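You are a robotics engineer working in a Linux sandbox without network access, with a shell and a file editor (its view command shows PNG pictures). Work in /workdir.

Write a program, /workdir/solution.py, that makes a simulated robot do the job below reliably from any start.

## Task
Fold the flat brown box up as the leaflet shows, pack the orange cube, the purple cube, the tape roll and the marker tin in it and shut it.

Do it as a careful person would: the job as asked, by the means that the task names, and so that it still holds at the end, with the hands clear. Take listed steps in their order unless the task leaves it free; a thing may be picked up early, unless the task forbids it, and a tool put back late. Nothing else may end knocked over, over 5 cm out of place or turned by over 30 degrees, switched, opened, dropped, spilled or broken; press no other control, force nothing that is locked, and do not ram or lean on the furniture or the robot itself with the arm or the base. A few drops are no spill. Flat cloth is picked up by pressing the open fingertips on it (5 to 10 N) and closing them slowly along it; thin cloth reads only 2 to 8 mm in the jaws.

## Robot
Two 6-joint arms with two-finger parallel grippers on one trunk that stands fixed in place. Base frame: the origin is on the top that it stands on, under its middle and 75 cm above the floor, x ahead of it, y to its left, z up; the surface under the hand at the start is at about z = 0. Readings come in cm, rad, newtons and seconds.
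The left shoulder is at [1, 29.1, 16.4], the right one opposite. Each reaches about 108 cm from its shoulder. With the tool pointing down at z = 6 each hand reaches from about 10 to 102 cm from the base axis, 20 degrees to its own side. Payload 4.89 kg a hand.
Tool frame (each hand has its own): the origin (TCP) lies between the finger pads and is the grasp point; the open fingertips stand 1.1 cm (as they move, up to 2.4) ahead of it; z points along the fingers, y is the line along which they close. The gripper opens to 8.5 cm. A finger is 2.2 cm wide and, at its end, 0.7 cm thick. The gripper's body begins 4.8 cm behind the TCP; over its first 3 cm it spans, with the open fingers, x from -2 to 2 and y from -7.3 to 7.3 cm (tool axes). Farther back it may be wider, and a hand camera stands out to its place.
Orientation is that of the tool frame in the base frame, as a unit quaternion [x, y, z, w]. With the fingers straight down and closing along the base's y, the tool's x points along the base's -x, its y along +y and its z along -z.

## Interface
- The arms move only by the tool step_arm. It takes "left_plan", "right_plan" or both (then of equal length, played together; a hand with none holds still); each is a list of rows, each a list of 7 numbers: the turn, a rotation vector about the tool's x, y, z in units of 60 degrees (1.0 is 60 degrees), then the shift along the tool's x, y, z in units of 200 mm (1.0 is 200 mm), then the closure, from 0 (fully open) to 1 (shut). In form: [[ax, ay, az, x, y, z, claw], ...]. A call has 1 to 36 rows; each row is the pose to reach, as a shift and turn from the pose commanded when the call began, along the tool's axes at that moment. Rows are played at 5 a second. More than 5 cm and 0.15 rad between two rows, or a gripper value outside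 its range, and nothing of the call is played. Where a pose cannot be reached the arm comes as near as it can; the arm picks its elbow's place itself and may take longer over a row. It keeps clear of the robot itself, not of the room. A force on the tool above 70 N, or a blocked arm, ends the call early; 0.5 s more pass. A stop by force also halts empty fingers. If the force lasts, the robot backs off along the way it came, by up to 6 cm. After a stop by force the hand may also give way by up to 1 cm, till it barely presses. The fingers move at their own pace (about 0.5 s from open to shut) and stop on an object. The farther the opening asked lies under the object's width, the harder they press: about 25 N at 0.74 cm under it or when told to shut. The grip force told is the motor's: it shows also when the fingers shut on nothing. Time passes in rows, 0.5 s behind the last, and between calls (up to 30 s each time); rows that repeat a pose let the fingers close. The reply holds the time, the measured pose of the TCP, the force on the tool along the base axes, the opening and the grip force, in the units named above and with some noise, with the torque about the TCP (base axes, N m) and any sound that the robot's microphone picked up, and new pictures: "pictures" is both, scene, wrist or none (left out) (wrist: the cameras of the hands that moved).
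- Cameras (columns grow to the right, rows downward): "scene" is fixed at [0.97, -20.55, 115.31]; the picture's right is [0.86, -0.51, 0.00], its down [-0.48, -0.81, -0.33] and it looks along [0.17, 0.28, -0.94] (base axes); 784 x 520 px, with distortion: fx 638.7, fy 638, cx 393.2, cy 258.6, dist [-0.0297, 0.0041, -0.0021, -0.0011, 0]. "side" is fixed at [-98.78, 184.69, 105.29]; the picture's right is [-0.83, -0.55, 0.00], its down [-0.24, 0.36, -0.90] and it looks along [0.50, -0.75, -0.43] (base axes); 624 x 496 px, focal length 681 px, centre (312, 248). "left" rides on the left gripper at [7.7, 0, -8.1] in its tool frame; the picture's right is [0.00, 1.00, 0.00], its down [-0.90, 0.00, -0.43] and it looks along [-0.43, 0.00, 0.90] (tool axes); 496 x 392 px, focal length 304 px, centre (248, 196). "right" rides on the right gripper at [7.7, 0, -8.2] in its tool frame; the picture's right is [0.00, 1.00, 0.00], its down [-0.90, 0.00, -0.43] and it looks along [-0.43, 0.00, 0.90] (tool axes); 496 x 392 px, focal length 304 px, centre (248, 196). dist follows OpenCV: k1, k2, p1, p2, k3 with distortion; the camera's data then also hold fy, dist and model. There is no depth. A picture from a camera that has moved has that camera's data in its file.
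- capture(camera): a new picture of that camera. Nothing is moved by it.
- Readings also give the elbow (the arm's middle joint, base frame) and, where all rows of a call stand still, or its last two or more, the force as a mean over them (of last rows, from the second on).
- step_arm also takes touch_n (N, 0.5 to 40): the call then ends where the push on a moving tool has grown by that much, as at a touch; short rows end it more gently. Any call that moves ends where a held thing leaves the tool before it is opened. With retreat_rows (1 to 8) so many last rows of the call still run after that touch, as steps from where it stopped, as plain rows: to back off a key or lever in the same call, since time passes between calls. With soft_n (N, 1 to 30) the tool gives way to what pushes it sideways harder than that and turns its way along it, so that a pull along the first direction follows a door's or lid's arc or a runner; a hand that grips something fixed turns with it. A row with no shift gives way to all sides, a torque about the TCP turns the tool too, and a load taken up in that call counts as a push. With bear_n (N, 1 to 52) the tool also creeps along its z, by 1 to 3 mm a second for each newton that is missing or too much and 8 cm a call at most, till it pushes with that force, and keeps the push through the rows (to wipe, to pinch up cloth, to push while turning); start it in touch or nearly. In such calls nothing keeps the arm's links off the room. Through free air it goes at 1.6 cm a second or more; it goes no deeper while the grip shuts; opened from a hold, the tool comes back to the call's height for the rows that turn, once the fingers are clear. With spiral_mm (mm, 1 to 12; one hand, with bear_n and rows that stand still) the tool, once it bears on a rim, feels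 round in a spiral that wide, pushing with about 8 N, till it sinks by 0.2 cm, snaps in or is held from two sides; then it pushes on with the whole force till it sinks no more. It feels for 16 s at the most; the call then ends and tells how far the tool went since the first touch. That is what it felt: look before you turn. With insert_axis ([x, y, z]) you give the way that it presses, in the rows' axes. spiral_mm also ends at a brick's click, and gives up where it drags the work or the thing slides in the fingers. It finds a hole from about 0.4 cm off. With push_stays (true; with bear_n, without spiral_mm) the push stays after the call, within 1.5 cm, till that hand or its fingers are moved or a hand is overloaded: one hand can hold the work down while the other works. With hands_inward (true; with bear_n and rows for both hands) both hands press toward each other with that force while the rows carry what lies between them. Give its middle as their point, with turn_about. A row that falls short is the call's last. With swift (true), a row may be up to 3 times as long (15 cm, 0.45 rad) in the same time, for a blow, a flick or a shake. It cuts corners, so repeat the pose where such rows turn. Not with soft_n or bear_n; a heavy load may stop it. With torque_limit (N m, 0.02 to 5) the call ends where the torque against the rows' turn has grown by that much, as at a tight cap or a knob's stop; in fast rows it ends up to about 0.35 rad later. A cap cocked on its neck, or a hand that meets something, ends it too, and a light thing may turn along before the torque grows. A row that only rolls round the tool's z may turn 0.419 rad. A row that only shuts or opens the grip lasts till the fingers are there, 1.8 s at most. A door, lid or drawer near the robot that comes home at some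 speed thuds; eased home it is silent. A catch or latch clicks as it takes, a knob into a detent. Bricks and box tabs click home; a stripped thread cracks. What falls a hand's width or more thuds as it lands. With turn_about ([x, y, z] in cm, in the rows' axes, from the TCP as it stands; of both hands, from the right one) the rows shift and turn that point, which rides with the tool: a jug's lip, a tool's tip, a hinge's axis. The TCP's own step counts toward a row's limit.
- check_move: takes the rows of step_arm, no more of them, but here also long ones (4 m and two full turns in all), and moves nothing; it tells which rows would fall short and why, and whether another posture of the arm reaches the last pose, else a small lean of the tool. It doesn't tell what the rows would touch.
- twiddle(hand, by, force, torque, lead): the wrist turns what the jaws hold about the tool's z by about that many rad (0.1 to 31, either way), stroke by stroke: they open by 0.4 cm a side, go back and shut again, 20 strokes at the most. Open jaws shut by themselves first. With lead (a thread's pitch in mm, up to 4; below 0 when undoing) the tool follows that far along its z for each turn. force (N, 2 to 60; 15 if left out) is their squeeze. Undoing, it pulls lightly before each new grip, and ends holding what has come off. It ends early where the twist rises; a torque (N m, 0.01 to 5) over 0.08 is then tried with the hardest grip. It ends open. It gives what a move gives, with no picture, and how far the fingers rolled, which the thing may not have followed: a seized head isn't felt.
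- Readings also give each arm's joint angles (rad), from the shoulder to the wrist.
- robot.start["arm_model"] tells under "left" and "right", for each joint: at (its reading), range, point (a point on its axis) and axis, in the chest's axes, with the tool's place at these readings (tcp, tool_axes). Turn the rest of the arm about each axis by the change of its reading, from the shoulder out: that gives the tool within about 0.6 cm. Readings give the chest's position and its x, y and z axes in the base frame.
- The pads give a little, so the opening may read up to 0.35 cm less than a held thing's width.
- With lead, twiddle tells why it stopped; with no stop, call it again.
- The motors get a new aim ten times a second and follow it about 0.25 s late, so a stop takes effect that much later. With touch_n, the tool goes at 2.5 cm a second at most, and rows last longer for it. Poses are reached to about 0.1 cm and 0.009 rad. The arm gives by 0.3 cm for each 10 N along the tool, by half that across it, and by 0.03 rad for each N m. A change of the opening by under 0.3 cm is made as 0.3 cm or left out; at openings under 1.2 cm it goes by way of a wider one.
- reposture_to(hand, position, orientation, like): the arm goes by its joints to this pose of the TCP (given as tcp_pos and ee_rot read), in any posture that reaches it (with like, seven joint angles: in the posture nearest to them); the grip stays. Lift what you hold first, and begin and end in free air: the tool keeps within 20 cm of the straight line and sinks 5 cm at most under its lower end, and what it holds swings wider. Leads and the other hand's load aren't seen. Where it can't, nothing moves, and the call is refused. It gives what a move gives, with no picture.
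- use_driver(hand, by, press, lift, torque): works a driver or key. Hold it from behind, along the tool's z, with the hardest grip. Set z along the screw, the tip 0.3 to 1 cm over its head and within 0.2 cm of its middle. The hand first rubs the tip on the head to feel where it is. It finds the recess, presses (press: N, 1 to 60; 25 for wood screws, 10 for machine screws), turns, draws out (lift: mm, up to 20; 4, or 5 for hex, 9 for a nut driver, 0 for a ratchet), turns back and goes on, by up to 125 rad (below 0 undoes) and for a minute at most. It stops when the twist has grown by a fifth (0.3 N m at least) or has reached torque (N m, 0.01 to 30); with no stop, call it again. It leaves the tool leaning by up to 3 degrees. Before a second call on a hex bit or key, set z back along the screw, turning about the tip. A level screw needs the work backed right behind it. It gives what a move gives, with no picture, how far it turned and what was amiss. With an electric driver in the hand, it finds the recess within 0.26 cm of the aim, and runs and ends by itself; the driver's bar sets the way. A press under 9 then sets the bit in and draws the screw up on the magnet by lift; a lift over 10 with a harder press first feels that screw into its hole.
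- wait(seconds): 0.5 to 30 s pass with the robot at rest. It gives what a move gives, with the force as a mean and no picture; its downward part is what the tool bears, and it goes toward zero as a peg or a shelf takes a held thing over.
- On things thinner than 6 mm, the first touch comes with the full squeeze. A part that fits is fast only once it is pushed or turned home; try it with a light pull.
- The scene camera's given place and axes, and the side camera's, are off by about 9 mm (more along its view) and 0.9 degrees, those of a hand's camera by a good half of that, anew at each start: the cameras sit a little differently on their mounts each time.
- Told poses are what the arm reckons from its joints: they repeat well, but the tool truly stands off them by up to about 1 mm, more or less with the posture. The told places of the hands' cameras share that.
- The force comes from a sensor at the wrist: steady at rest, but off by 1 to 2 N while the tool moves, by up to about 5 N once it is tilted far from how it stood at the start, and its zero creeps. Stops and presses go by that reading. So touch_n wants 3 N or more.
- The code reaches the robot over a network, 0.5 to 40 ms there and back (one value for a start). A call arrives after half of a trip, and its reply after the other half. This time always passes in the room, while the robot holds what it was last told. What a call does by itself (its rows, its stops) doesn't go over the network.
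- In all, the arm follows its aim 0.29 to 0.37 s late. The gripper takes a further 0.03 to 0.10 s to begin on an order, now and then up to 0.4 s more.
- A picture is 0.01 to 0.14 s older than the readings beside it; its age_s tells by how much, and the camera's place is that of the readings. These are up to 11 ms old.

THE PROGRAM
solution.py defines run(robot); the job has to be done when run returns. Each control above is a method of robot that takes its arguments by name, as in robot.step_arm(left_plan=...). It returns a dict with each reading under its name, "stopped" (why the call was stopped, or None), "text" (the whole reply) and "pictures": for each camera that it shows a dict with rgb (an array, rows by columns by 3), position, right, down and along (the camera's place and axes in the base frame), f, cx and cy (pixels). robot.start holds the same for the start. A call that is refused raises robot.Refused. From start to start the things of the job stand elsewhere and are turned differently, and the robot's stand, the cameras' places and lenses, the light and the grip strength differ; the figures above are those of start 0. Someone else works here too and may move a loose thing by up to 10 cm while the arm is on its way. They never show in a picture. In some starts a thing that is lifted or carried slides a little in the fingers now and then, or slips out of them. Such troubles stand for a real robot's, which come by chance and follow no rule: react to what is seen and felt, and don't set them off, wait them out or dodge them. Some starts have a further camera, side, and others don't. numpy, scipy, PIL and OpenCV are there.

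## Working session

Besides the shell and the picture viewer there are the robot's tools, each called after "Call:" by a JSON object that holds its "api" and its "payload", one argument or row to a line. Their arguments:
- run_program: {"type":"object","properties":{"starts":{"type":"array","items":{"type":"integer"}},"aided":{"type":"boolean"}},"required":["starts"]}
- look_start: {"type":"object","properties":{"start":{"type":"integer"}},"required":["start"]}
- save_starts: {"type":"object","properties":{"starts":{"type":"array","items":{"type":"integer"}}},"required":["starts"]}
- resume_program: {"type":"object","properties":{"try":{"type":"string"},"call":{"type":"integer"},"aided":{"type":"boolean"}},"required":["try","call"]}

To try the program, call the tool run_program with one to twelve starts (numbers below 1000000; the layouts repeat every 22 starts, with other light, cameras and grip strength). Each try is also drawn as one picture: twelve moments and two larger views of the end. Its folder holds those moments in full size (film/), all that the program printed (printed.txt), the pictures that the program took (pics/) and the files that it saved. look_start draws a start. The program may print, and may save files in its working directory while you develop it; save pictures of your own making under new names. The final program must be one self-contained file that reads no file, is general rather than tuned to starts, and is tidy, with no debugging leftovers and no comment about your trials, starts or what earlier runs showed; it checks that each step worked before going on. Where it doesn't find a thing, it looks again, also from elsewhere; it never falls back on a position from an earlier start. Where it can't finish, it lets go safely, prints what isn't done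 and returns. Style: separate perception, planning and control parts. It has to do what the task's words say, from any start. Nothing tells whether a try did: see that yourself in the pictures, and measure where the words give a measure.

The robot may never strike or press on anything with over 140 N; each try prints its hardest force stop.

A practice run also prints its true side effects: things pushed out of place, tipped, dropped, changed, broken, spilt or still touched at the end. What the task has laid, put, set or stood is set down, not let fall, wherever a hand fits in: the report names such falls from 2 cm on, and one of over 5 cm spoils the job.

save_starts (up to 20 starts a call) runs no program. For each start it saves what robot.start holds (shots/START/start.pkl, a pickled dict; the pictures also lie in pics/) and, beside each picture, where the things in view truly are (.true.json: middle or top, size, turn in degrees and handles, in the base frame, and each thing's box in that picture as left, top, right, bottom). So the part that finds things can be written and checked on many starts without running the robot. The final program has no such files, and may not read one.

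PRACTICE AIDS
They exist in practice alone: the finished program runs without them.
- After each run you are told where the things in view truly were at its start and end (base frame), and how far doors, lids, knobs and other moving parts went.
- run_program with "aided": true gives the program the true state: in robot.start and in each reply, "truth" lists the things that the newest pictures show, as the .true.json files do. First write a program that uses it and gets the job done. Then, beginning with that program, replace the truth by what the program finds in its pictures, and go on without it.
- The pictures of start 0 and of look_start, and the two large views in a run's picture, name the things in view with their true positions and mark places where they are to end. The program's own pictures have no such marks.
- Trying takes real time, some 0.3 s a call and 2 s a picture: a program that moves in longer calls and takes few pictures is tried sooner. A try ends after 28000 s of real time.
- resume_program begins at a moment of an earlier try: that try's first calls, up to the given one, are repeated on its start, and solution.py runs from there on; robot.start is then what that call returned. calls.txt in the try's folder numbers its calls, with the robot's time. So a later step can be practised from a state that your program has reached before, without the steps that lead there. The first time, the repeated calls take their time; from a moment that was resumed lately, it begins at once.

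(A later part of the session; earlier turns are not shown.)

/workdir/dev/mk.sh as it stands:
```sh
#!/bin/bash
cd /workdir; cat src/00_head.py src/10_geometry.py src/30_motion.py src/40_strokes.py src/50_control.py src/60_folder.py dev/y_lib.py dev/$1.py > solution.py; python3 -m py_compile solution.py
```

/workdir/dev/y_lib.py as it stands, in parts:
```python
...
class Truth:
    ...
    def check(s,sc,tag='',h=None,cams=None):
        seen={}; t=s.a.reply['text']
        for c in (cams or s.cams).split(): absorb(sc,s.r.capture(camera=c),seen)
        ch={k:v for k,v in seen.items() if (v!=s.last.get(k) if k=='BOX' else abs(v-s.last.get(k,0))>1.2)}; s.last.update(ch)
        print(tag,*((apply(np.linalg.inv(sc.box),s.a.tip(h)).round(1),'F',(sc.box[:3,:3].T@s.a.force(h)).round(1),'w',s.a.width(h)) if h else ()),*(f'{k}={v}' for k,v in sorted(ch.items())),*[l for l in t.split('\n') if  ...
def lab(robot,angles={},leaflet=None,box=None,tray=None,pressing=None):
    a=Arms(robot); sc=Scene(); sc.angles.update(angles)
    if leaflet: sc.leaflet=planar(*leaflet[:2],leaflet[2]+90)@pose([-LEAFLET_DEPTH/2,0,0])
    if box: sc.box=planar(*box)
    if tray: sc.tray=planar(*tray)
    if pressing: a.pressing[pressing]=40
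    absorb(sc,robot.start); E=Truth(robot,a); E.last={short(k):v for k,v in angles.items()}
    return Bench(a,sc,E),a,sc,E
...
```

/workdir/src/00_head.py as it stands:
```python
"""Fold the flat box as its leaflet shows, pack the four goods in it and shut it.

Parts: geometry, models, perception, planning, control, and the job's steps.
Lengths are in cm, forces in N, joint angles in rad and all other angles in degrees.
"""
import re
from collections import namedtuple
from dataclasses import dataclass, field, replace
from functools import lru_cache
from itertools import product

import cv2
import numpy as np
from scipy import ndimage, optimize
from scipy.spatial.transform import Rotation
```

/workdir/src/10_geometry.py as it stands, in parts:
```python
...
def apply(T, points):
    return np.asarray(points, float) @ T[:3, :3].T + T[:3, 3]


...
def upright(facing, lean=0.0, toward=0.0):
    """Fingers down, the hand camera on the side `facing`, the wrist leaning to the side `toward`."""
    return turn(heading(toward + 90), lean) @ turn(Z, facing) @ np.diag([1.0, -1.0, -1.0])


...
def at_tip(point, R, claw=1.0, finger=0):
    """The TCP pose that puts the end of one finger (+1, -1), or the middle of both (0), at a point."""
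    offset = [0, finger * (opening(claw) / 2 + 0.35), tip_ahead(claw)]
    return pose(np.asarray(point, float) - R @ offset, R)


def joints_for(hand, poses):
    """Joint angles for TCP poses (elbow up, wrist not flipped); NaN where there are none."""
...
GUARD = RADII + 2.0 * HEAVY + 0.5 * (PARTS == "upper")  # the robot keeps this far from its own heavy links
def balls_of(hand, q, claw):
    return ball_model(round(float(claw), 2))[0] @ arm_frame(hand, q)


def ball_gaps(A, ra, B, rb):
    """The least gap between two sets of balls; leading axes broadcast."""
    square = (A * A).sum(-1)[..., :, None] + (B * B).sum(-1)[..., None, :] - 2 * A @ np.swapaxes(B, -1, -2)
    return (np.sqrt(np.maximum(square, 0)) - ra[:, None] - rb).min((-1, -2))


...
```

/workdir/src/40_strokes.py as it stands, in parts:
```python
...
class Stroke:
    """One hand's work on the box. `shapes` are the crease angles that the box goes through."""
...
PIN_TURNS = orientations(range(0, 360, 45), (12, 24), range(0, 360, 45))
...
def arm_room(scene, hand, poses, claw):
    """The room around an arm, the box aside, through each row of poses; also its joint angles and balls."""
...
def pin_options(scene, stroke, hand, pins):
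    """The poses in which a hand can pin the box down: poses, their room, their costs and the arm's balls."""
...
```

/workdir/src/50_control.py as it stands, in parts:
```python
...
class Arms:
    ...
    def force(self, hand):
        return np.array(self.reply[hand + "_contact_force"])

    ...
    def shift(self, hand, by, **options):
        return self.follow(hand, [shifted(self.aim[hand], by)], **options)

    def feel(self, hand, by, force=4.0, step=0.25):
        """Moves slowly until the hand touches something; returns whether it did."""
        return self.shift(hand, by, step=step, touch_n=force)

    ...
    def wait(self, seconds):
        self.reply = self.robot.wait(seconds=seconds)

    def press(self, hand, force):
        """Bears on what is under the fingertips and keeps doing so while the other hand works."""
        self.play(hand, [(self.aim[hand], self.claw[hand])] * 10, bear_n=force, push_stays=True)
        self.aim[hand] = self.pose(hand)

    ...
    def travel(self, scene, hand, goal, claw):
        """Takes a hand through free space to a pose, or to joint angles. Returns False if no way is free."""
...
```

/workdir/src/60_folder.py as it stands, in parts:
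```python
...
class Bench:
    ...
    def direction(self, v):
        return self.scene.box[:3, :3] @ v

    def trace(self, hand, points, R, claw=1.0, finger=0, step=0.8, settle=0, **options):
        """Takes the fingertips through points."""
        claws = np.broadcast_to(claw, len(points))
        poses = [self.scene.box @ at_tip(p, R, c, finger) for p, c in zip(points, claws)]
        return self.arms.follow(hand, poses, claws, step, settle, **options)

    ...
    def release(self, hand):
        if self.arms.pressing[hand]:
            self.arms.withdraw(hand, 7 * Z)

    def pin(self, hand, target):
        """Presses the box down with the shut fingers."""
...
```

Call:
{"api": "resume_program", "payload": {
  "try": "034_start11",
  "call": 166,
  "aided": true
}}

```text
start 11: the program ran to its end; ended at 300 s after 32 calls; force stops 0; side effects: parcel is still touched; picture: runs/037_start11/film.png
truly, at the start (base frame, cm): flat brown box middle [9.6, -22.1, 0.2], turned 10.0 degrees; orange cube middle [13.2, -61.8, 2.1], turned -40.0 degrees; flat brown box inside top [9.6, -22.0, 0.3], turned 10.0 degrees; purple cube middle [19.5, -68.7, 2.1], turned -52.0 degrees; tape roll middle [5.4, -68.9, 1.4], turned -47.0 degrees; marker tin middle [11.8, -75.8, 1.9], turned -47.0 degrees; flat box leaflet middle [49.2, -23.0, 13.3], turned -90.0 degrees; small white box middle [48.1, 10.1, 3.4], turned -90.0 degrees; mailer box lid middle [74.0, -39.7, 7.5], turned to -0.0 degrees (shut 0.0, open 125.0); violet test lamp middle [43.6, -83.6, 4.2], turned 142.0 degrees; flat brown box right back ear middle [19.1, -7.8, 0.2], turned to 0.0 degrees (shut 90.0, open 0.0); large mailer box middle [77.2, -39.8, 4.1], turned -91.0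 degrees; flat brown box right side middle [21.3, -20.0, 0.2], turned to 0.0 degrees (shut 90.0, open 0.0); test lamp switch middle [41.7, -86.1, 3.0], turned to 7.0 degrees (shut -7.0, open 7.0); flat brown box right lid wing middle [15.9, 4.1, 0.2], turned to 0.0 degrees (shut 90.0, open 0.0); flat brown box right front ear middle [23.5, -32.3, 0.2], turned to -0.0 degrees (shut 90.0, open 0.0)
truly, at the end (base frame, cm): flat brown box middle [27.9, 0.0, 0.1], turned 11.0 degrees; orange cube middle [13.2, -61.8, 2.1], turned -40.0 degrees; flat brown box inside top [27.9, 0.2, 0.3], turned 11.0 degrees; purple cube middle [19.5, -68.7, 2.1], turned -52.0 degrees; tape roll middle [5.4, -68.9, 1.4], turned -47.0 degrees; marker tin middle [11.8, -75.8, 1.9], turned -47.0 degrees; flat brown box inner wall middle [30.1, -11.4, 5.9], turned to 84.9 degrees (shut 90.0, open 0.0); flat brown box wall top middle [30.5, -13.2, 4.2], turned to 11.9 degrees (shut 90.0, open 0.0); flat brown box back wall middle [25.6, 12.2, 0.2], turned to 0.4 degrees (shut 90.0, open 0.0); flat brown box right back ear middle [33.0, 11.1, 3.1], turned to 82.7 degrees (shut 90.0, open 0.0); flat brown box left back ear middle [19.1, 8.3, 3.1], turned to 84.9 degrees (shut 90.0, open 0.0); flat brown box front wall middle [30.1, -11.4, 2.0], turned to 47.8 degrees (shut 90.0, open 0.0); flat brown box left front ear middle [22.9, -11.0, 3.1], turned to 85.0 degrees (shut 90.0, open 0.0); flat brown box right front ear middle [36.6, -8.5, 3.1], turned to 82.6 degrees (shut 90.0, open 0.0); flat brown box right side middle [37.6, 1.9, 2.6], turned to 80.1 degrees (shut 90.0, open 0.0); flat brown box left side middle [18.3, -1.9, 2.6], turned to 80.1 degrees (shut 90.0, open 0.0)
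truly, parts that move: mailer box lid turns from 0 (shut) to 125 (open) degrees: -0 at the start, -0 to -0 on the way, -0 at the end; flat brown box right back ear turns from 90 (shut) to 0 (open) degrees: 0 at the start, 0 to 82.8 on the way, 82.7 at the end; flat brown box right side turns from 90 (shut) to 0 (open) degrees: 0 at the start, 0 to 80.1 on the way, 80.1 at the end; test lamp switch turns from -7 (shut) to 7 (open) degrees: 7 at the start, 7 to 7 on the way, 7 at the end; flat brown box right lid wing turns from 90 (shut) to 0 (open) degrees: 0 at the start, 0 to 0 on the way, 0 at the end; flat brown box right front ear turns from 90 (shut) to 0 (open) degrees: -0 at the start, -0 to 89.2 on the way, 82.6 at the end; flat brown box back wall turns from 90 (shut) to 0 (open) degrees: 0.3 at the start, 0.3 to 0.4 on the way, 0.4 at the end; flat brown box inner wall turns from 90 (shut) to 0 (open) degrees: 92.2 at the start, 84.9 to 95.3 on the way, 84.9 at the end
True
edge [  0.1 -16.8   0.2] F [-0.3 -1.5  0.1] w 0.0 BOX=(27.9, 0.0, 0.1, 11.0, 0)
bear [  0.1 -16.8   0.2] F [-0.5 -6.6  0.7] w 0.0
bear [  0.1 -16.8   0.2] F [ -1.  -14.3   1.5] w 0.0 inner=95.3
[  0.1  -16.39   0.16]
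lift20 [  0.1 -16.4   1.9] F [ 0.3 -9.4  0. ] w 0.0 front=17.9
lift40 [  0.1 -15.5   3.7] F [ -0.7 -10.    3.3] w 0.0 front=38.0 inner=92.7
lift60 [  0.1 -13.9   5. ] F [ 0.7 -7.1  6.5] w 0.0 front=57.9
lift80 [  0.1 -12.    5.8] F [ 1.2 -4.5  7. ] w 0.0 LFE=93.6 RFE=86.9 front=78.1 inner=88.0
up [  0.1 -11.1   5.8] F [-2.2 -3.1 31.8] w 0.0 LFE=99.7 RFE=89.2 front=88.0 inner=84.9
free [ -0.1 -15.5   6.9] F [ 0.4  0.3 -0.9] w 0.0 LFE=85.0 RFE=82.6 front=47.8
```

```bash
cd /workdir && cat > dev/x7.py <<'EOF'
def said(a): return [l for l in a.reply['text'].split('\n') if not l.startswith(('left','right','chest','time'))]
def run(robot):
    ang={'right side':80,'left side':79.5,'right front ear':82.6,'left front ear':85,'right back ear':83,'left back ear':85}
    B,a,sc,E=lab(robot,ang,(50.8,-22.8,-93),(27.9,0.05,11),pressing='left'); h='right'; R=upright(270); x=-6
    B.release('left'); poses,room,costs,balls=pin_options(sc,Stroke('x','x',[],1,(),[ang]),'left',[(-3,5,.3)])
    ap=ball_gaps(balls,GUARD,balls_of(h,joints_for(h,sc.box@at_tip((x,-11,6),R)),1),GUARD); j=np.argmax(np.minimum(np.minimum(ap,room),3)-costs)
    B.pin('left',poses[j])
    print(a.travel(sc,h,sc.box@at_tip((x,-22.5,8),R),1.0))
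    def bear(y):
        B.trace(h,[(x,y-1.1-1.0,.8)],R,step=2); a.feel(h,-1.5*Z); a.shift(h,.1*Z)
        a.feel(h,B.direction(1.9*Y),5,.15)
        for k in range(5):
            a.shift(h,B.direction(.2*Y),settle=2)
            if a.force(h)@B.direction(-Y)>9: break
        E.check(sc,'bear',h)
        return apply(np.linalg.inv(sc.box),apply(a.aim[h],[0,0,2.36]))
    p=bear(-20.35); mid=p+4.65*Y
    B.trace(h,[mid+4.65*(-Y*c+Z*s) for c,s,_ in map(heading,range(0,96,5))],R); E.check(sc,'inner up',h)
    B.trace(h,[(x,-15.3,3.5)],R); a.wait(2); E.check(sc,'inner set',h)
    B.trace(h,[(x,-17.5,3.0)],R); E.check(sc,'back',h)
    p=bear(-15.6); mid=p+5.4*Y
    B.trace(h,[mid+5.4*(-Y*c+Z*s) for c,s,_ in map(heading,range(0,81,5))],R); E.check(sc,'lift80',h)
    B.trace(h,[mid+5.4*(-Y*c+Z*s) for c,s,_ in map(heading,range(85,96,5))],R); E.check(sc,'lift95',h)
    a.press(h,35); E.check(sc,'top',h)
    g='left'; B.release(g); best=None
    for Rg,cost in PIN_TURNS:
        P=np.array([at_tip(q,Rg) for q in [(5.5,-6.5,10),(5.5,-6,5),(5.5,-8.2,2.3)]])
        room,_,balls=arm_room(sc,g,(sc.box@P)[None],1.0); ap=ball_gaps(balls[0],GUARD,a.balls(h),GUARD).min()
        s=min(room[0],ap,3)-2*cost-(abs(Rg[0,1])<.9)
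        if best is None or s>best[0]: best=(s,room,ap,Rg)
    print(best); Rg=best[3]; half=1.1*abs(Rg[1,0])+.63*abs(Rg[1,1])
    print(a.travel(sc,g,sc.box@at_tip((5.5,-6.5,10),Rg),1.0)); E.check(sc,'over',g)
EOF
dev/mk.sh x7
```

```text
(no output)
```

Call:
{"api": "resume_program", "payload": {
  "try": "026_start11",
  "call": 140,
  "aided": true
}}

```text
start 11: the program crashed; ended at 278 s after 25 calls; force stops 1, the hardest at 98 N; side effects: parcel is still touched; picture: runs/038_start11/film.png
truly, at the start (base frame, cm): flat brown box middle [9.6, -22.1, 0.2], turned 10.0 degrees; orange cube middle [13.2, -61.8, 2.1], turned -40.0 degrees; flat brown box inside top [9.6, -22.0, 0.3], turned 10.0 degrees; purple cube middle [19.5, -68.7, 2.1], turned -52.0 degrees; tape roll middle [5.4, -68.9, 1.4], turned -47.0 degrees; marker tin middle [11.8, -75.8, 1.9], turned -47.0 degrees; flat box leaflet middle [49.2, -23.0, 13.3], turned -90.0 degrees; small white box middle [48.1, 10.1, 3.4], turned -90.0 degrees; mailer box lid middle [74.0, -39.7, 7.5], turned to -0.0 degrees (shut 0.0, open 125.0); violet test lamp middle [43.6, -83.6, 4.2], turned 142.0 degrees; flat brown box right back ear middle [19.1, -7.8, 0.2], turned to 0.0 degrees (shut 90.0, open 0.0); large mailer box middle [77.2, -39.8, 4.1], turned -91.0 degrees; flat brown box right side middle [21.3, -20.0, 0.2], turned to 0.0 degrees (shut 90.0, open 0.0); test lamp switch middle [41.7, -86.1, 3.0], turned to 7.0 degrees (shut -7.0, open 7.0); flat brown box right lid wing middle [15.9, 4.1, 0.2], turned to 0.0 degrees (shut 90.0, open 0.0); flat brown box right front ear middle [23.5, -32.3, 0.2], turned to -0.0 degrees (shut 90.0, open 0.0)
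truly, at the end (base frame, cm): flat brown box middle [27.9, 0.0, 0.2], turned 11.0 degrees; orange cube middle [13.2, -61.8, 2.1], turned -40.0 degrees; flat brown box inside top [27.8, 0.2, 0.3], turned 11.0 degrees; purple cube middle [19.5, -68.7, 2.1], turned -52.0 degrees; tape roll middle [5.4, -68.9, 1.4], turned -47.0 degrees; marker tin middle [11.8, -75.8, 1.9], turned -47.0 degrees; flat brown box left back ear middle [19.1, 8.3, 3.1], turned to 84.9 degrees (shut 90.0, open 0.0); flat brown box inner wall middle [31.0, -16.4, 2.4], turned to 63.0 degrees (shut 90.0, open 0.0); flat brown box back wall middle [25.6, 12.2, 0.2], turned to 0.1 degrees (shut 90.0, open 0.0); flat brown box left side middle [18.2, -1.9, 2.6], turned to 79.5 degrees (shut 90.0, open 0.0); flat brown box left front ear middle [22.8, -11.0, 3.1], turned to 84.9 degrees (shut 90.0, open 0.0); flat brown box wall top middle [30.7, -15.0, 0.2], turned to 0.5 degrees (shut 90.0, open 0.0); flat brown box front wall middle [30.2, -12.2, 0.2], turned to -0.0 degrees (shut 90.0, open 0.0); flat brown box right back ear middle [33.0, 11.1, 3.1], turned to 82.7 degrees (shut 90.0, open 0.0); flat brown box right side middle [37.5, 1.8, 2.6], turned to 80.1 degrees (shut 90.0, open 0.0); flat brown box right front ear middle [36.6, -8.5, 3.1], turned to 82.4 degrees (shut 90.0, open 0.0)
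truly, parts that move: mailer box lid turns from 0 (shut) to 125 (open) degrees: -0 at the start, -0 to -0 on the way, -0 at the end; flat brown box right back ear turns from 90 (shut) to 0 (open) degrees: 0 at the start, 0 to 82.8 on the way, 82.7 at the end; flat brown box right side turns from 90 (shut) to 0 (open) degrees: 0 at the start, 0 to 80.1 on the way, 80.1 at the end; test lamp switch turns from -7 (shut) to 7 (open) degrees: 7 at the start, 7 to 7 on the way, 7 at the end; flat brown box right lid wing turns from 90 (shut) to 0 (open) degrees: 0 at the start, 0 to 0 on the way, 0 at the end; flat brown box right front ear turns from 90 (shut) to 0 (open) degrees: -0 at the start, -0 to 82.4 on the way, 82.4 at the end; flat brown box back wall turns from 90 (shut) to 0 (open) degrees: 0.2 at the start, 0 to 0.2 on the way, 0.1 at the end; flat brown box left back ear turns from 90 (shut) to 0 (open) degrees: 84.9 at the start, 84.9 to 84.9 on the way, 84.9 at the end
True
bear [ -5.9 -21.8   0.2] F [ -0.5 -15.3  -0.1] w 0.0 BOX=(27.8, 0.0, 0.1, 11.0, 0)
inner up [ -6.  -16.3   5.3] F [-3.8 -0.8 14.7] w 0.0 BOX=(27.9, 0.0, 0.1, 11.0, 0) inner=90.8 rim=4.1
inner set [ -5.9 -14.7   4.8] F [-9.8 12.4 37.9] w 0.0 inner=114.1 rim=-0.7
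back [ -6.  -17.5   5.1] F [-17.6 -10.1  63.9] w 0.0 inner=84.1 rim=-2.8
Traceback (most recent call last):
  File "solution.py", line 934, in run
    p=bear(-15.6); mid=p+5.4*Y
  File "solution.py", line 923, in bear
    B.trace(h,[(x,y-1.1-1.0,.8)],R,step=2); a.feel(h,-1.5*Z); a.shift(h,.1*Z)
    ~~~~~~~^^^^^^^^^^^^^^^^^^^^^^^^^^^^^^^
  File "solution.py", line 776, in trace
    return self.arms.follow(hand, poses, claws, step, settle, **options)
           ~~~~~~~~~~~~~~~~^^^^^^^^^^^^^^^^^^^^^^^^^^^^^^^^^^^^^^^^^^^^^
  File "solution.py", line 704, in follow
    return self.play(hand, rows[1:] + rows[-1:] * settle, **options)
           ~~~~~~~~~^^^^^^^^^^^^^^^^^^^^^^^^^^^^^^^^^^^^^^^^^^^^^^^^
  File "solution.py", line 687, in play
    raise Failed(f"the {hand} hand's move ended early ({stopped})")
<run_path>.Failed: the right hand's move ended early (stopped in row 2 (right hand): the force on the tool passed its limit at 98 N (the readings are from after the stop); the commanded pose is now the measured one)
```

```bash
cd /workdir; ls; ls src dev runs | head -100; wc -l src/* dev/*.py; cat dev/mk.sh; cat dev/x7.py
```

```text
__pycache__
dev
pics
runs
shots
solution.py
src
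start0
view
dev:
feas.py
guard.py
kin.py
layouts.py
lib0.py
m.py
mk.sh
mont.py
ortho.py
t1.py
t2.py
t3.py
t4.py
t5.py
t6.py
t7.py
t8.py
t9.py
x1.py
x2.py
x3.py
x4.py
x5.py
x6.py
x7.py
x_lib.py
y_lib.py

runs:
002_start1
003_start0
004_start12
005_start2
006_start2
007_start2
008_start2
009_start2
010_start2
011_start2
012_start2
013_start11
014_start11
015_start11
016_start11
017_start11
018_start11
019_start11
020_start11
021_start11
022_start11
023_start11
024_start11
025_start11
026_start11
027_start11
028_start11
029_start11
030_start11
031_start11
032_start11
033_start11
034_start11
035_start11
036_start11
037_start11
038_start11

src:
00_head.py
10_geometry.py
30_motion.py
40_strokes.py
50_control.py
60_folder.py
   17 src/00_head.py
  304 src/10_geometry.py
  113 src/30_motion.py
  197 src/40_strokes.py
  121 src/50_control.py
  128 src/60_folder.py
   23 dev/feas.py
   20 dev/guard.py
   42 dev/kin.py
   44 dev/layouts.py
   95 dev/lib0.py
   12 dev/m.py
   21 dev/mont.py
   26 dev/ortho.py
   16 dev/t1.py
   29 dev/t2.py
   23 dev/t3.py
   23 dev/t4.py
   31 dev/t5.py
   18 dev/t6.py
   12 dev/t7.py
   11 dev/t8.py
   26 dev/t9.py
   19 dev/x1.py
   17 dev/x2.py
   32 dev/x3.py
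    8 dev/x4.py
   18 dev/x5.py
   17 dev/x6.py
   32 dev/x7.py
   74 dev/x_lib.py
   33 dev/y_lib.py
 1602 total
#!/bin/bash
cd /workdir; cat src/00_head.py src/10_geometry.py src/30_motion.py src/40_strokes.py src/50_control.py src/60_folder.py dev/y_lib.py dev/$1.py > solution.py; python3 -m py_compile solution.py
def said(a): return [l for l in a.reply['text'].split('\n') if not l.startswith(('left','right','chest','time'))]
def run(robot):
    ang={'right side':80,'left side':79.5,'right front ear':82.6,'left front ear':85,'right back ear':83,'left back ear':85}
    B,a,sc,E=lab(robot,ang,(50.8,-22.8,-93),(27.9,0.05,11),pressing='left'); h='right'; R=upright(270); x=-6
    B.release('left'); poses,room,costs,balls=pin_options(sc,Stroke('x','x',[],1,(),[ang]),'left',[(-3,5,.3)])
    ap=ball_gaps(balls,GUARD,balls_of(h,joints_for(h,sc.box@at_tip((x,-11,6),R)),1),GUARD); j=np.argmax(np.minimum(np.minimum(ap,room),3)-costs)
    B.pin('left',poses[j])
    print(a.travel(sc,h,sc.box@at_tip((x,-22.5,8),R),1.0))
    def bear(y):
        B.trace(h,[(x,y-1.1-1.0,.8)],R,step=2); a.feel(h,-1.5*Z); a.shift(h,.1*Z)
        a.feel(h,B.direction(1.9*Y),5,.15)
        for k in range(5):
            a.shift(h,B.direction(.2*Y),settle=2)
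            if a.force(h)@B.direction(-Y)>9: break
        E.check(sc,'bear',h)
        return apply(np.linalg.inv(sc.box),apply(a.aim[h],[0,0,2.36]))
    p=bear(-20.35); mid=p+4.65*Y
    B.trace(h,[mid+4.65*(-Y*c+Z*s) for c,s,_ in map(heading,range(0,96,5))],R); E.check(sc,'inner up',h)
    B.trace(h,[(x,-15.3,3.5)],R); a.wait(2); E.check(sc,'inner set',h)
    B.trace(h,[(x,-17.5,3.0)],R); E.check(sc,'back',h)
    p=bear(-15.6); mid=p+5.4*Y
    B.trace(h,[mid+5.4*(-Y*c+Z*s) for c,s,_ in map(heading,range(0,81,5))],R); E.check(sc,'lift80',h)
    B.trace(h,[mid+5.4*(-Y*c+Z*s) for c,s,_ in map(heading,range(85,96,5))],R); E.check(sc,'lift95',h)
    a.press(h,35); E.check(sc,'top',h)
    g='left'; B.release(g); best=None
    for Rg,cost in PIN_TURNS:
        P=np.array([at_tip(q,Rg) for q in [(5.5,-6.5,10),(5.5,-6,5),(5.5,-8.2,2.3)]])
        room,_,balls=arm_room(sc,g,(sc.box@P)[None],1.0); ap=ball_gaps(balls[0],GUARD,a.balls(h),GUARD).min()
        s=min(room[0],ap,3)-2*cost-(abs(Rg[0,1])<.9)
        if best is None or s>best[0]: best=(s,room,ap,Rg)
    print(best); Rg=best[3]; half=1.1*abs(Rg[1,0])+.63*abs(Rg[1,1])
    print(a.travel(sc,g,sc.box@at_tip((5.5,-6.5,10),Rg),1.0)); E.check(sc,'over',g)
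```

```bash
cd /workdir; cat src/00_head.py src/10_geometry.py
```

```text
"""Fold the flat box as its leaflet shows, pack the four goods in it and shut it.

Parts: geometry, models, perception, planning, control, and the job's steps.
Lengths are in cm, forces in N, joint angles in rad and all other angles in degrees.
"""
import re
from collections import namedtuple
from dataclasses import dataclass, field, replace
from functools import lru_cache
from itertools import product

import cv2
import numpy as np
from scipy import ndimage, optimize
from scipy.spatial.transform import Rotation


# ======================================================================================
# Geometry
# ======================================================================================
X, Y, Z = np.eye(3)
HANDS = ("left", "right")


class Failed(Exception):
    """A step of the job did not work."""


def other(hand):
    return HANDS[hand == "left"]


def unit(v):
    v = np.asarray(v, float)
    return v / np.linalg.norm(v, axis=-1, keepdims=True)


def wrap(deg, period=360.0):
    return (deg + period / 2) % period - period / 2


def heading(deg):
    return np.array([np.cos(np.radians(deg)), np.sin(np.radians(deg)), 0.0])


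def turn(axis, deg):
    """Rotation matrix about a unit axis."""
    k = np.array([[0, -axis[2], axis[1]], [axis[2], 0, -axis[0]], [-axis[1], axis[0], 0]], float)
    a = np.radians(deg)
    return np.eye(3) + np.sin(a) * k + (1 - np.cos(a)) * k @ k


def pose(p=(0, 0, 0), R=np.eye(3)):
    T = np.eye(4)
    T[:3, :3], T[:3, 3] = R, p
    return T


def planar(x, y, yaw):
    return pose((x, y, 0), turn(Z, yaw))


def yaw_of(T):
    return np.degrees(np.arctan2(T[1, 0], T[0, 0]))


def hinge(point, axis, deg):
    R = turn(axis, deg)
    return pose(point - R @ point, R)


def apply(T, points):
    return np.asarray(points, float) @ T[:3, :3].T + T[:3, 3]


def apply_all(Ts, points):
    """The points under each of several transforms."""
    return points @ np.swapaxes(Ts[..., :3, :3], -1, -2) + Ts[..., None, :3, 3]


def shifted(T, by):
    T = np.array(T)
    T[..., :3, 3] += by
    return T


def blend(A, B, share):
    """The pose that lies this share of the way from A to B."""
    spin = Rotation.from_matrix(A[:3, :3].T @ B[:3, :3]).as_rotvec()
    return pose(A[:3, 3] + share * (B - A)[:3, 3], A[:3, :3] @ Rotation.from_rotvec(share * spin).as_matrix())


def gap(A, B):
    """Distance (cm) and angle (rad) between two poses."""
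    cos = (np.trace(A[:3, :3].T @ B[:3, :3]) - 1) / 2
    return np.linalg.norm((A - B)[:3, 3]), np.arccos(np.clip(cos, -1, 1))


def upright(facing, lean=0.0, toward=0.0):
    """Fingers down, the hand camera on the side `facing`, the wrist leaning to the side `toward`."""
    return turn(heading(toward + 90), lean) @ turn(Z, facing) @ np.diag([1.0, -1.0, -1.0])


# ======================================================================================
# Models: the arms
# ======================================================================================
MIRROR = {"left": -1.0, "right": 1.0}
SHOULDER = {"left": np.array([6.0, 42.0, 16.4]), "right": np.array([6.0, -42.0, 16.4])}
UPPER_ARM, FOREARM, WRIST_LINK, TOOL_LENGTH = 42.5, 39.2, 10.0, 24.2
SHOULDER_OUT, ELBOW_IN, WRIST_OUT = 13.8, 13.1, 12.7
JOINT_LOW = np.array([-2.9, -1.6, 0.3, -1.1, 0.35, -3.03])
JOINT_HIGH = np.array([2.9, 1.9, 2.76, 4.7, 2.8, 3.03])
FULL_OPENING = 8.5


def opening(claw):
    return FULL_OPENING * (1 - claw)


def claw_for(width):
    return float(np.clip(1 - width / FULL_OPENING, 0, 1))


def tip_ahead(claw):
    """How far the fingertips stand ahead of the TCP."""
    return np.interp(claw, [0, 0.25, 0.5, 0.75, 1], [1.1, 1.7, 2.12, 2.33, 2.36])


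def at_tip(point, R, claw=1.0, finger=0):
    """The TCP pose that puts the end of one finger (+1, -1), or the middle of both (0), at a point."""
    offset = [0, finger * (opening(claw) / 2 + 0.35), tip_ahead(claw)]
    return pose(np.asarray(point, float) - R @ offset, R)


def joints_for(hand, poses):
    """Joint angles for TCP poses (elbow up, wrist not flipped); NaN where there are none."""
    s, side_step = MIRROR[hand], SHOULDER_OUT - ELBOW_IN + WRIST_OUT
    x, t = poses[..., :3, 0], poses[..., :3, 2]
    r = poses[..., :3, 3] - TOOL_LENGTH * t - SHOULDER[hand]
    dot = lambda a, b: (a * b).sum(-1)
    with np.errstate(invalid="ignore"):
        phi = np.arctan2(r[..., 1], r[..., 0]) - s * np.arcsin(side_step / np.hypot(r[..., 0], r[..., 1]))
        phi = (phi + np.pi) % (2 * np.pi) - np.pi
        u = np.stack([np.cos(phi), np.sin(phi), 0 * phi], -1)
        psi = np.arctan2(-dot(t, u), -t[..., 2])
        d = u * np.cos(psi)[..., None] - Z * np.sin(psi)[..., None]
        out, up = dot(r, u) - WRIST_LINK * np.cos(psi), r[..., 2] + WRIST_LINK * np.sin(psi)
        elbow = np.arccos((out ** 2 + up ** 2 - UPPER_ARM ** 2 - FOREARM ** 2) / (2 * UPPER_ARM * FOREARM))
        lift = np.arctan2(out, up) - np.arctan2(FOREARM * np.sin(elbow), UPPER_ARM + FOREARM * np.cos(elbow))
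        bend = np.arccos(s * (t[..., 1] * u[..., 0] - t[..., 0] * u[..., 1]))
        roll = s * np.arctan2(dot(np.cross(-d, x), t), dot(-d, x))
    return np.stack([s * phi, lift, elbow, lift + elbow - psi, bend, roll], -1)


def arm_frame(hand, q):
    """The vectors that the arm's links run along: shoulder point, up, the joints' common axis, upper
    arm, forearm, wrist link, and the tool's x, y and z."""
    s = MIRROR[hand]
    sin, cos = (lambda a: np.sin(a)[..., None]), (lambda a: np.cos(a)[..., None])
    phi, fore, psi = s * q[..., 0], q[..., 1] + q[..., 2], q[..., 1] + q[..., 2] - q[..., 3]
    u, a = X * cos(phi) + Y * sin(phi), s * (Y * cos(phi) - X * sin(phi))
    d = u * cos(psi) - Z * sin(psi)
    t = a * cos(q[..., 4]) - (u * sin(psi) + Z * cos(psi)) * sin(q[..., 4])
    x = -d * cos(q[..., 5]) - s * np.cross(t, d) * sin(q[..., 5])
    return np.stack([SHOULDER[hand] + 0 * u, Z + 0 * u, a, u * sin(q[..., 1]) + Z * cos(q[..., 1]),
                     u * sin(fore) + Z * cos(fore), d, x, np.cross(t, x), t], -2)


TCP_MIX = np.array([1, 0, SHOULDER_OUT - ELBOW_IN + WRIST_OUT, UPPER_ARM, FOREARM, WRIST_LINK, 0, 0, TOOL_LENGTH])


def tcp_for(hand, q):
    frame = arm_frame(hand, q)
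    T = np.zeros(q.shape[:-1] + (4, 4))
    T[..., :3, :3], T[..., :3, 3], T[..., 3, 3] = np.swapaxes(frame[..., 6:, :], -1, -2), TCP_MIX @ frame, 1
    return T


@lru_cache(None)
def ball_model(claw):
    """The arm as balls: their middles as mixes of arm_frame's vectors, their radii and their parts."""
    inner, wrist = SHOULDER_OUT - ELBOW_IN, TCP_MIX[2]
    balls = [("base", 7.0, 1, z, 0, 0, 0, 0, 0, 0, 0) for z in (-11, -5, 1)]
    balls += [("shoulder", 6.0, 1, 0, a, 0, 0, 0, 0, 0, 0) for a in (7, 11.5, 15.8)]
    balls += [("upper", 5.0, 1, 0, SHOULDER_OUT, h, 0, 0, 0, 0, 0) for h in np.linspace(6, 38, 8)]
    balls += [("elbow", 5.7, 1, 0, a, UPPER_ARM, 0, 0, 0, 0, 0) for a in (2.5, 8.5, 14.5)]
    balls += [("fore", 4.0, 1, 0, inner, UPPER_ARM, h, 0, 0, 0, 0) for h in np.linspace(5, 35, 8)]
    balls += [("wrist", 4.1, 1, 0, inner + a, UPPER_ARM, FOREARM, 0, 0, 0, 0) for a in (-2, 2, 6, 10)]
    balls += [("wrist", 4.1, 1, 0, wrist, UPPER_ARM, FOREARM, d, 0, 0, 0) for d in (-1, 3, 7, 11)]
    balls += [("wrist", 4.1, 1, 0, wrist, UPPER_ARM, FOREARM, WRIST_LINK, 0, 0, t) for t in (-2, 4)]
    half, tip, knuckle = opening(claw) / 2, tip_ahead(claw), 6.0 - claw
    hand = [("hand", 3.9, 0, 0, z) for z in (-16.5, -13.3, -10.3)]
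    hand += [("hand", 1.9, 8.2, 0, -9.2), ("hand", 1.0, 5.5, 0, -10.5), ("hand", 1.9, -3.7, 0, -9.2),
             ("hand", 2.0, 0, 0, -6.6)]
    for s in (1, -1):
        hand += [("hand", 1.8, 0, s * knuckle, -6.6), ("hand", 2.0, 0, s * 2.8, -6.6),
                 ("hand", 1.6, 0, s * (half + 1.8 + knuckle) / 2, (tip - 11.8) / 2),
                 ("link", 1.6, 0, s * (half + 1.6), tip - 5.2),
                 ("pad", 1.1, 0, s * (half + 0.5), tip - 2.9), ("pad", 1.0, 0, s * (half + 0.4), tip - 1.0)]
    balls += [(part, r, *TCP_MIX[:6], x, y, TOOL_LENGTH + z) for part, r, x, y, z in hand]
    return np.array([b[2:] for b in balls], float), np.array([b[1] for b in balls]), np.array([b[0] for b in balls])


RADII, PARTS = ball_model(0.0)[1:]
HEAVY = np.isin(PARTS, ("base", "shoulder", "upper"))
GRIPPER = np.isin(PARTS, ("hand", "link", "pad"))
GUARD = RADII + 2.0 * HEAVY + 0.5 * (PARTS == "upper")  # the robot keeps this far from its own heavy links


def balls_of(hand, q, claw):
    return ball_model(round(float(claw), 2))[0] @ arm_frame(hand, q)


def ball_gaps(A, ra, B, rb):
    """The least gap between two sets of balls; leading axes broadcast."""
    square = (A * A).sum(-1)[..., :, None] + (B * B).sum(-1)[..., None, :] - 2 * A @ np.swapaxes(B, -1, -2)
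    return (np.sqrt(np.maximum(square, 0)) - ra[:, None] - rb).min((-1, -2))


POST = [((-0.5, 0, 0), (-0.5, 0, 1), 5.0), ((-9, 0, 9), (2.5, 0, 9), 3.0), ((0, 0, 10), (-24, 0, 100), 2.6)]
BASES = [((6, y, -9), (6, y, 16), 7.5) for y in (-42, 42)]


def rod_distance(points, rods):
    """Distance to the nearest of some round rods (two ends and a radius each)."""
    distances = []
    for a, b, radius in rods:
        offset, axis = points - np.array(a), np.subtract(b, a)
        offset = offset - np.clip(offset @ axis / (axis @ axis), 0, 1)[..., None] * axis
        distances.append(np.sqrt(np.einsum("...i,...i", offset, offset)) - radius)
    return np.min(distances, axis=0)


# ======================================================================================
# Models: the box, in its own frame (x to its right, y toward the lid, z up from the table)
# ======================================================================================
CARD = 0.3


def mirrored(half):
    return list(half) + [(-x, y) for x, y in reversed(half)]


def box_panels():
    """Each panel's parent, a point on its crease, the crease's axis and its outline when flat."""
    panels = {
        "floor": (None, (0, 0), X, mirrored([(9.4, -9.9), (9.4, 9.9)])),
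        "front": ("floor", (0, -9.9), -X, mirrored([(9.4, -14.9), (9.4, -9.9)])),
        "rim": ("front", (0, -14.9), -X, mirrored([(9.05, -15.55), (9.05, -14.9)])),
        "inner": ("rim", (0, -15.55), -X, mirrored([(8.8, -20.35), (9.05, -15.55)])),
        "back": ("floor", (0, 9.9), X, mirrored([(9.25, 9.9), (9.25, 15.0)])),
        "lid": ("back", (0, 15.0), X, mirrored([(9.0, 15.0), (9.0, 33.5)])),
        "flap": ("lid", (0, 33.5), X, mirrored([(8.4, 33.5), (7.35, 37.6)])),
    }
    for s, name in ((1, "right"), (-1, "left")):
        flip = lambda points, sy=1: [(s * x, sy * y) for x, y in points]
        ear = [(9.65, 9.55), (14.25, 9.55), (14.25, 13.6), (13.3, 15.4), (9.65, 15.4)]
        wing = [(9.0, 15.3), (10.4, 15.9), (12.1, 17.7), (13.2, 20.0), (13.2, 31.2), (9.0, 32.8)]
        panels[name + " side"] = ("floor", (9.4 * s, 0), -s * Y, flip([(9.4, -9.7), (14.4, -9.7), (14.4, 9.7), (9.4, 9.7)]))
        panels[name + " front ear"] = (name + " side", (0, -9.55), -X, flip(ear, -1))
        panels[name + " back ear"] = (name + " side", (0, 9.55), X, flip(ear))
        panels[name + " wing"] = ("lid", (9.0 * s, 0), -s * Y, flip(wing))
    return {name: Panel(parent, np.array([*point, CARD / 2]), axis, np.array(outline))
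            for name, (parent, point, axis, outline) in panels.items()}


Panel = namedtuple("Panel", "parent point axis outline")
PANELS = box_panels()


def panel_frame(name, angles):
    """The transform from the flat blank to where this panel is with the creases at these angles."""
    panel = PANELS[name]
    if panel.parent is None:
        return np.eye(4)
    return panel_frame(panel.parent, angles) @ hinge(panel.point, panel.axis, angles.get(name, 0.0))


def raised_blocks(angles):
    """The panels that are off the table, as blocks: (pose of the middle, half sizes)."""
    blocks = {}
    for name, panel in PANELS.items():
        low, high, frame = panel.outline.min(0), panel.outline.max(0), panel_frame(name, angles)
        if not np.allclose(frame, np.eye(4), atol=0.1):
            blocks[name] = frame @ pose([*(low + high) / 2, CARD / 2]), np.array([*(high - low) / 2, CARD / 2])
    return blocks


def edge_points(outline, spacing, z):
    """Points along a closed outline."""
    corners = np.column_stack([outline, np.full(len(outline), z)])
    return np.concatenate([np.linspace(a, b, int(np.linalg.norm(b - a) / spacing) + 1, endpoint=False)
                           for a, b in zip(corners, np.roll(corners, -1, 0))])


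def box_points(angles):
    return np.concatenate([apply(panel_frame(name, angles), edge_points(panel.outline, 4.0, CARD / 2))
                           for name, panel in PANELS.items()])


def block_distance(points, block):
    T, half = block
    over = np.abs((points - T[:3, 3]) @ T[:3, :3]) - half
    outside = np.maximum(over, 0)
    return np.sqrt(np.einsum("...i,...i", outside, outside)) + np.minimum(over.max(-1), 0)


# The leaflet's stand, in its own frame: x from the middle of its foot away from the reader.
LEAFLET_WIDTH, LEAFLET_DEPTH, LEAFLET_HEIGHT = 42.0, 19.3, 26.5
LEAFLET_UP, LEAFLET_FACE = turn(Y, 30) @ Z, turn(Y, 30) @ -X
TRAY_SIZE, TRAY_FLOOR, TRAY_RIM = np.array([21.0, 24.0]), 0.4, 1.3


def leaflet_distance(points, leaflet):
    local = (points - leaflet[:3, 3]) @ leaflet[:3, :3]
    section = np.maximum.reduce([local @ LEAFLET_FACE, -local[..., 0], local[..., 0] - LEAFLET_DEPTH,
                                 local[..., 2] - LEAFLET_HEIGHT])
    beside = np.abs(local[..., 1]) - LEAFLET_WIDTH / 2
    return np.hypot(np.maximum(section, 0), np.maximum(beside, 0)) + np.minimum(np.maximum(section, beside), 0)
```

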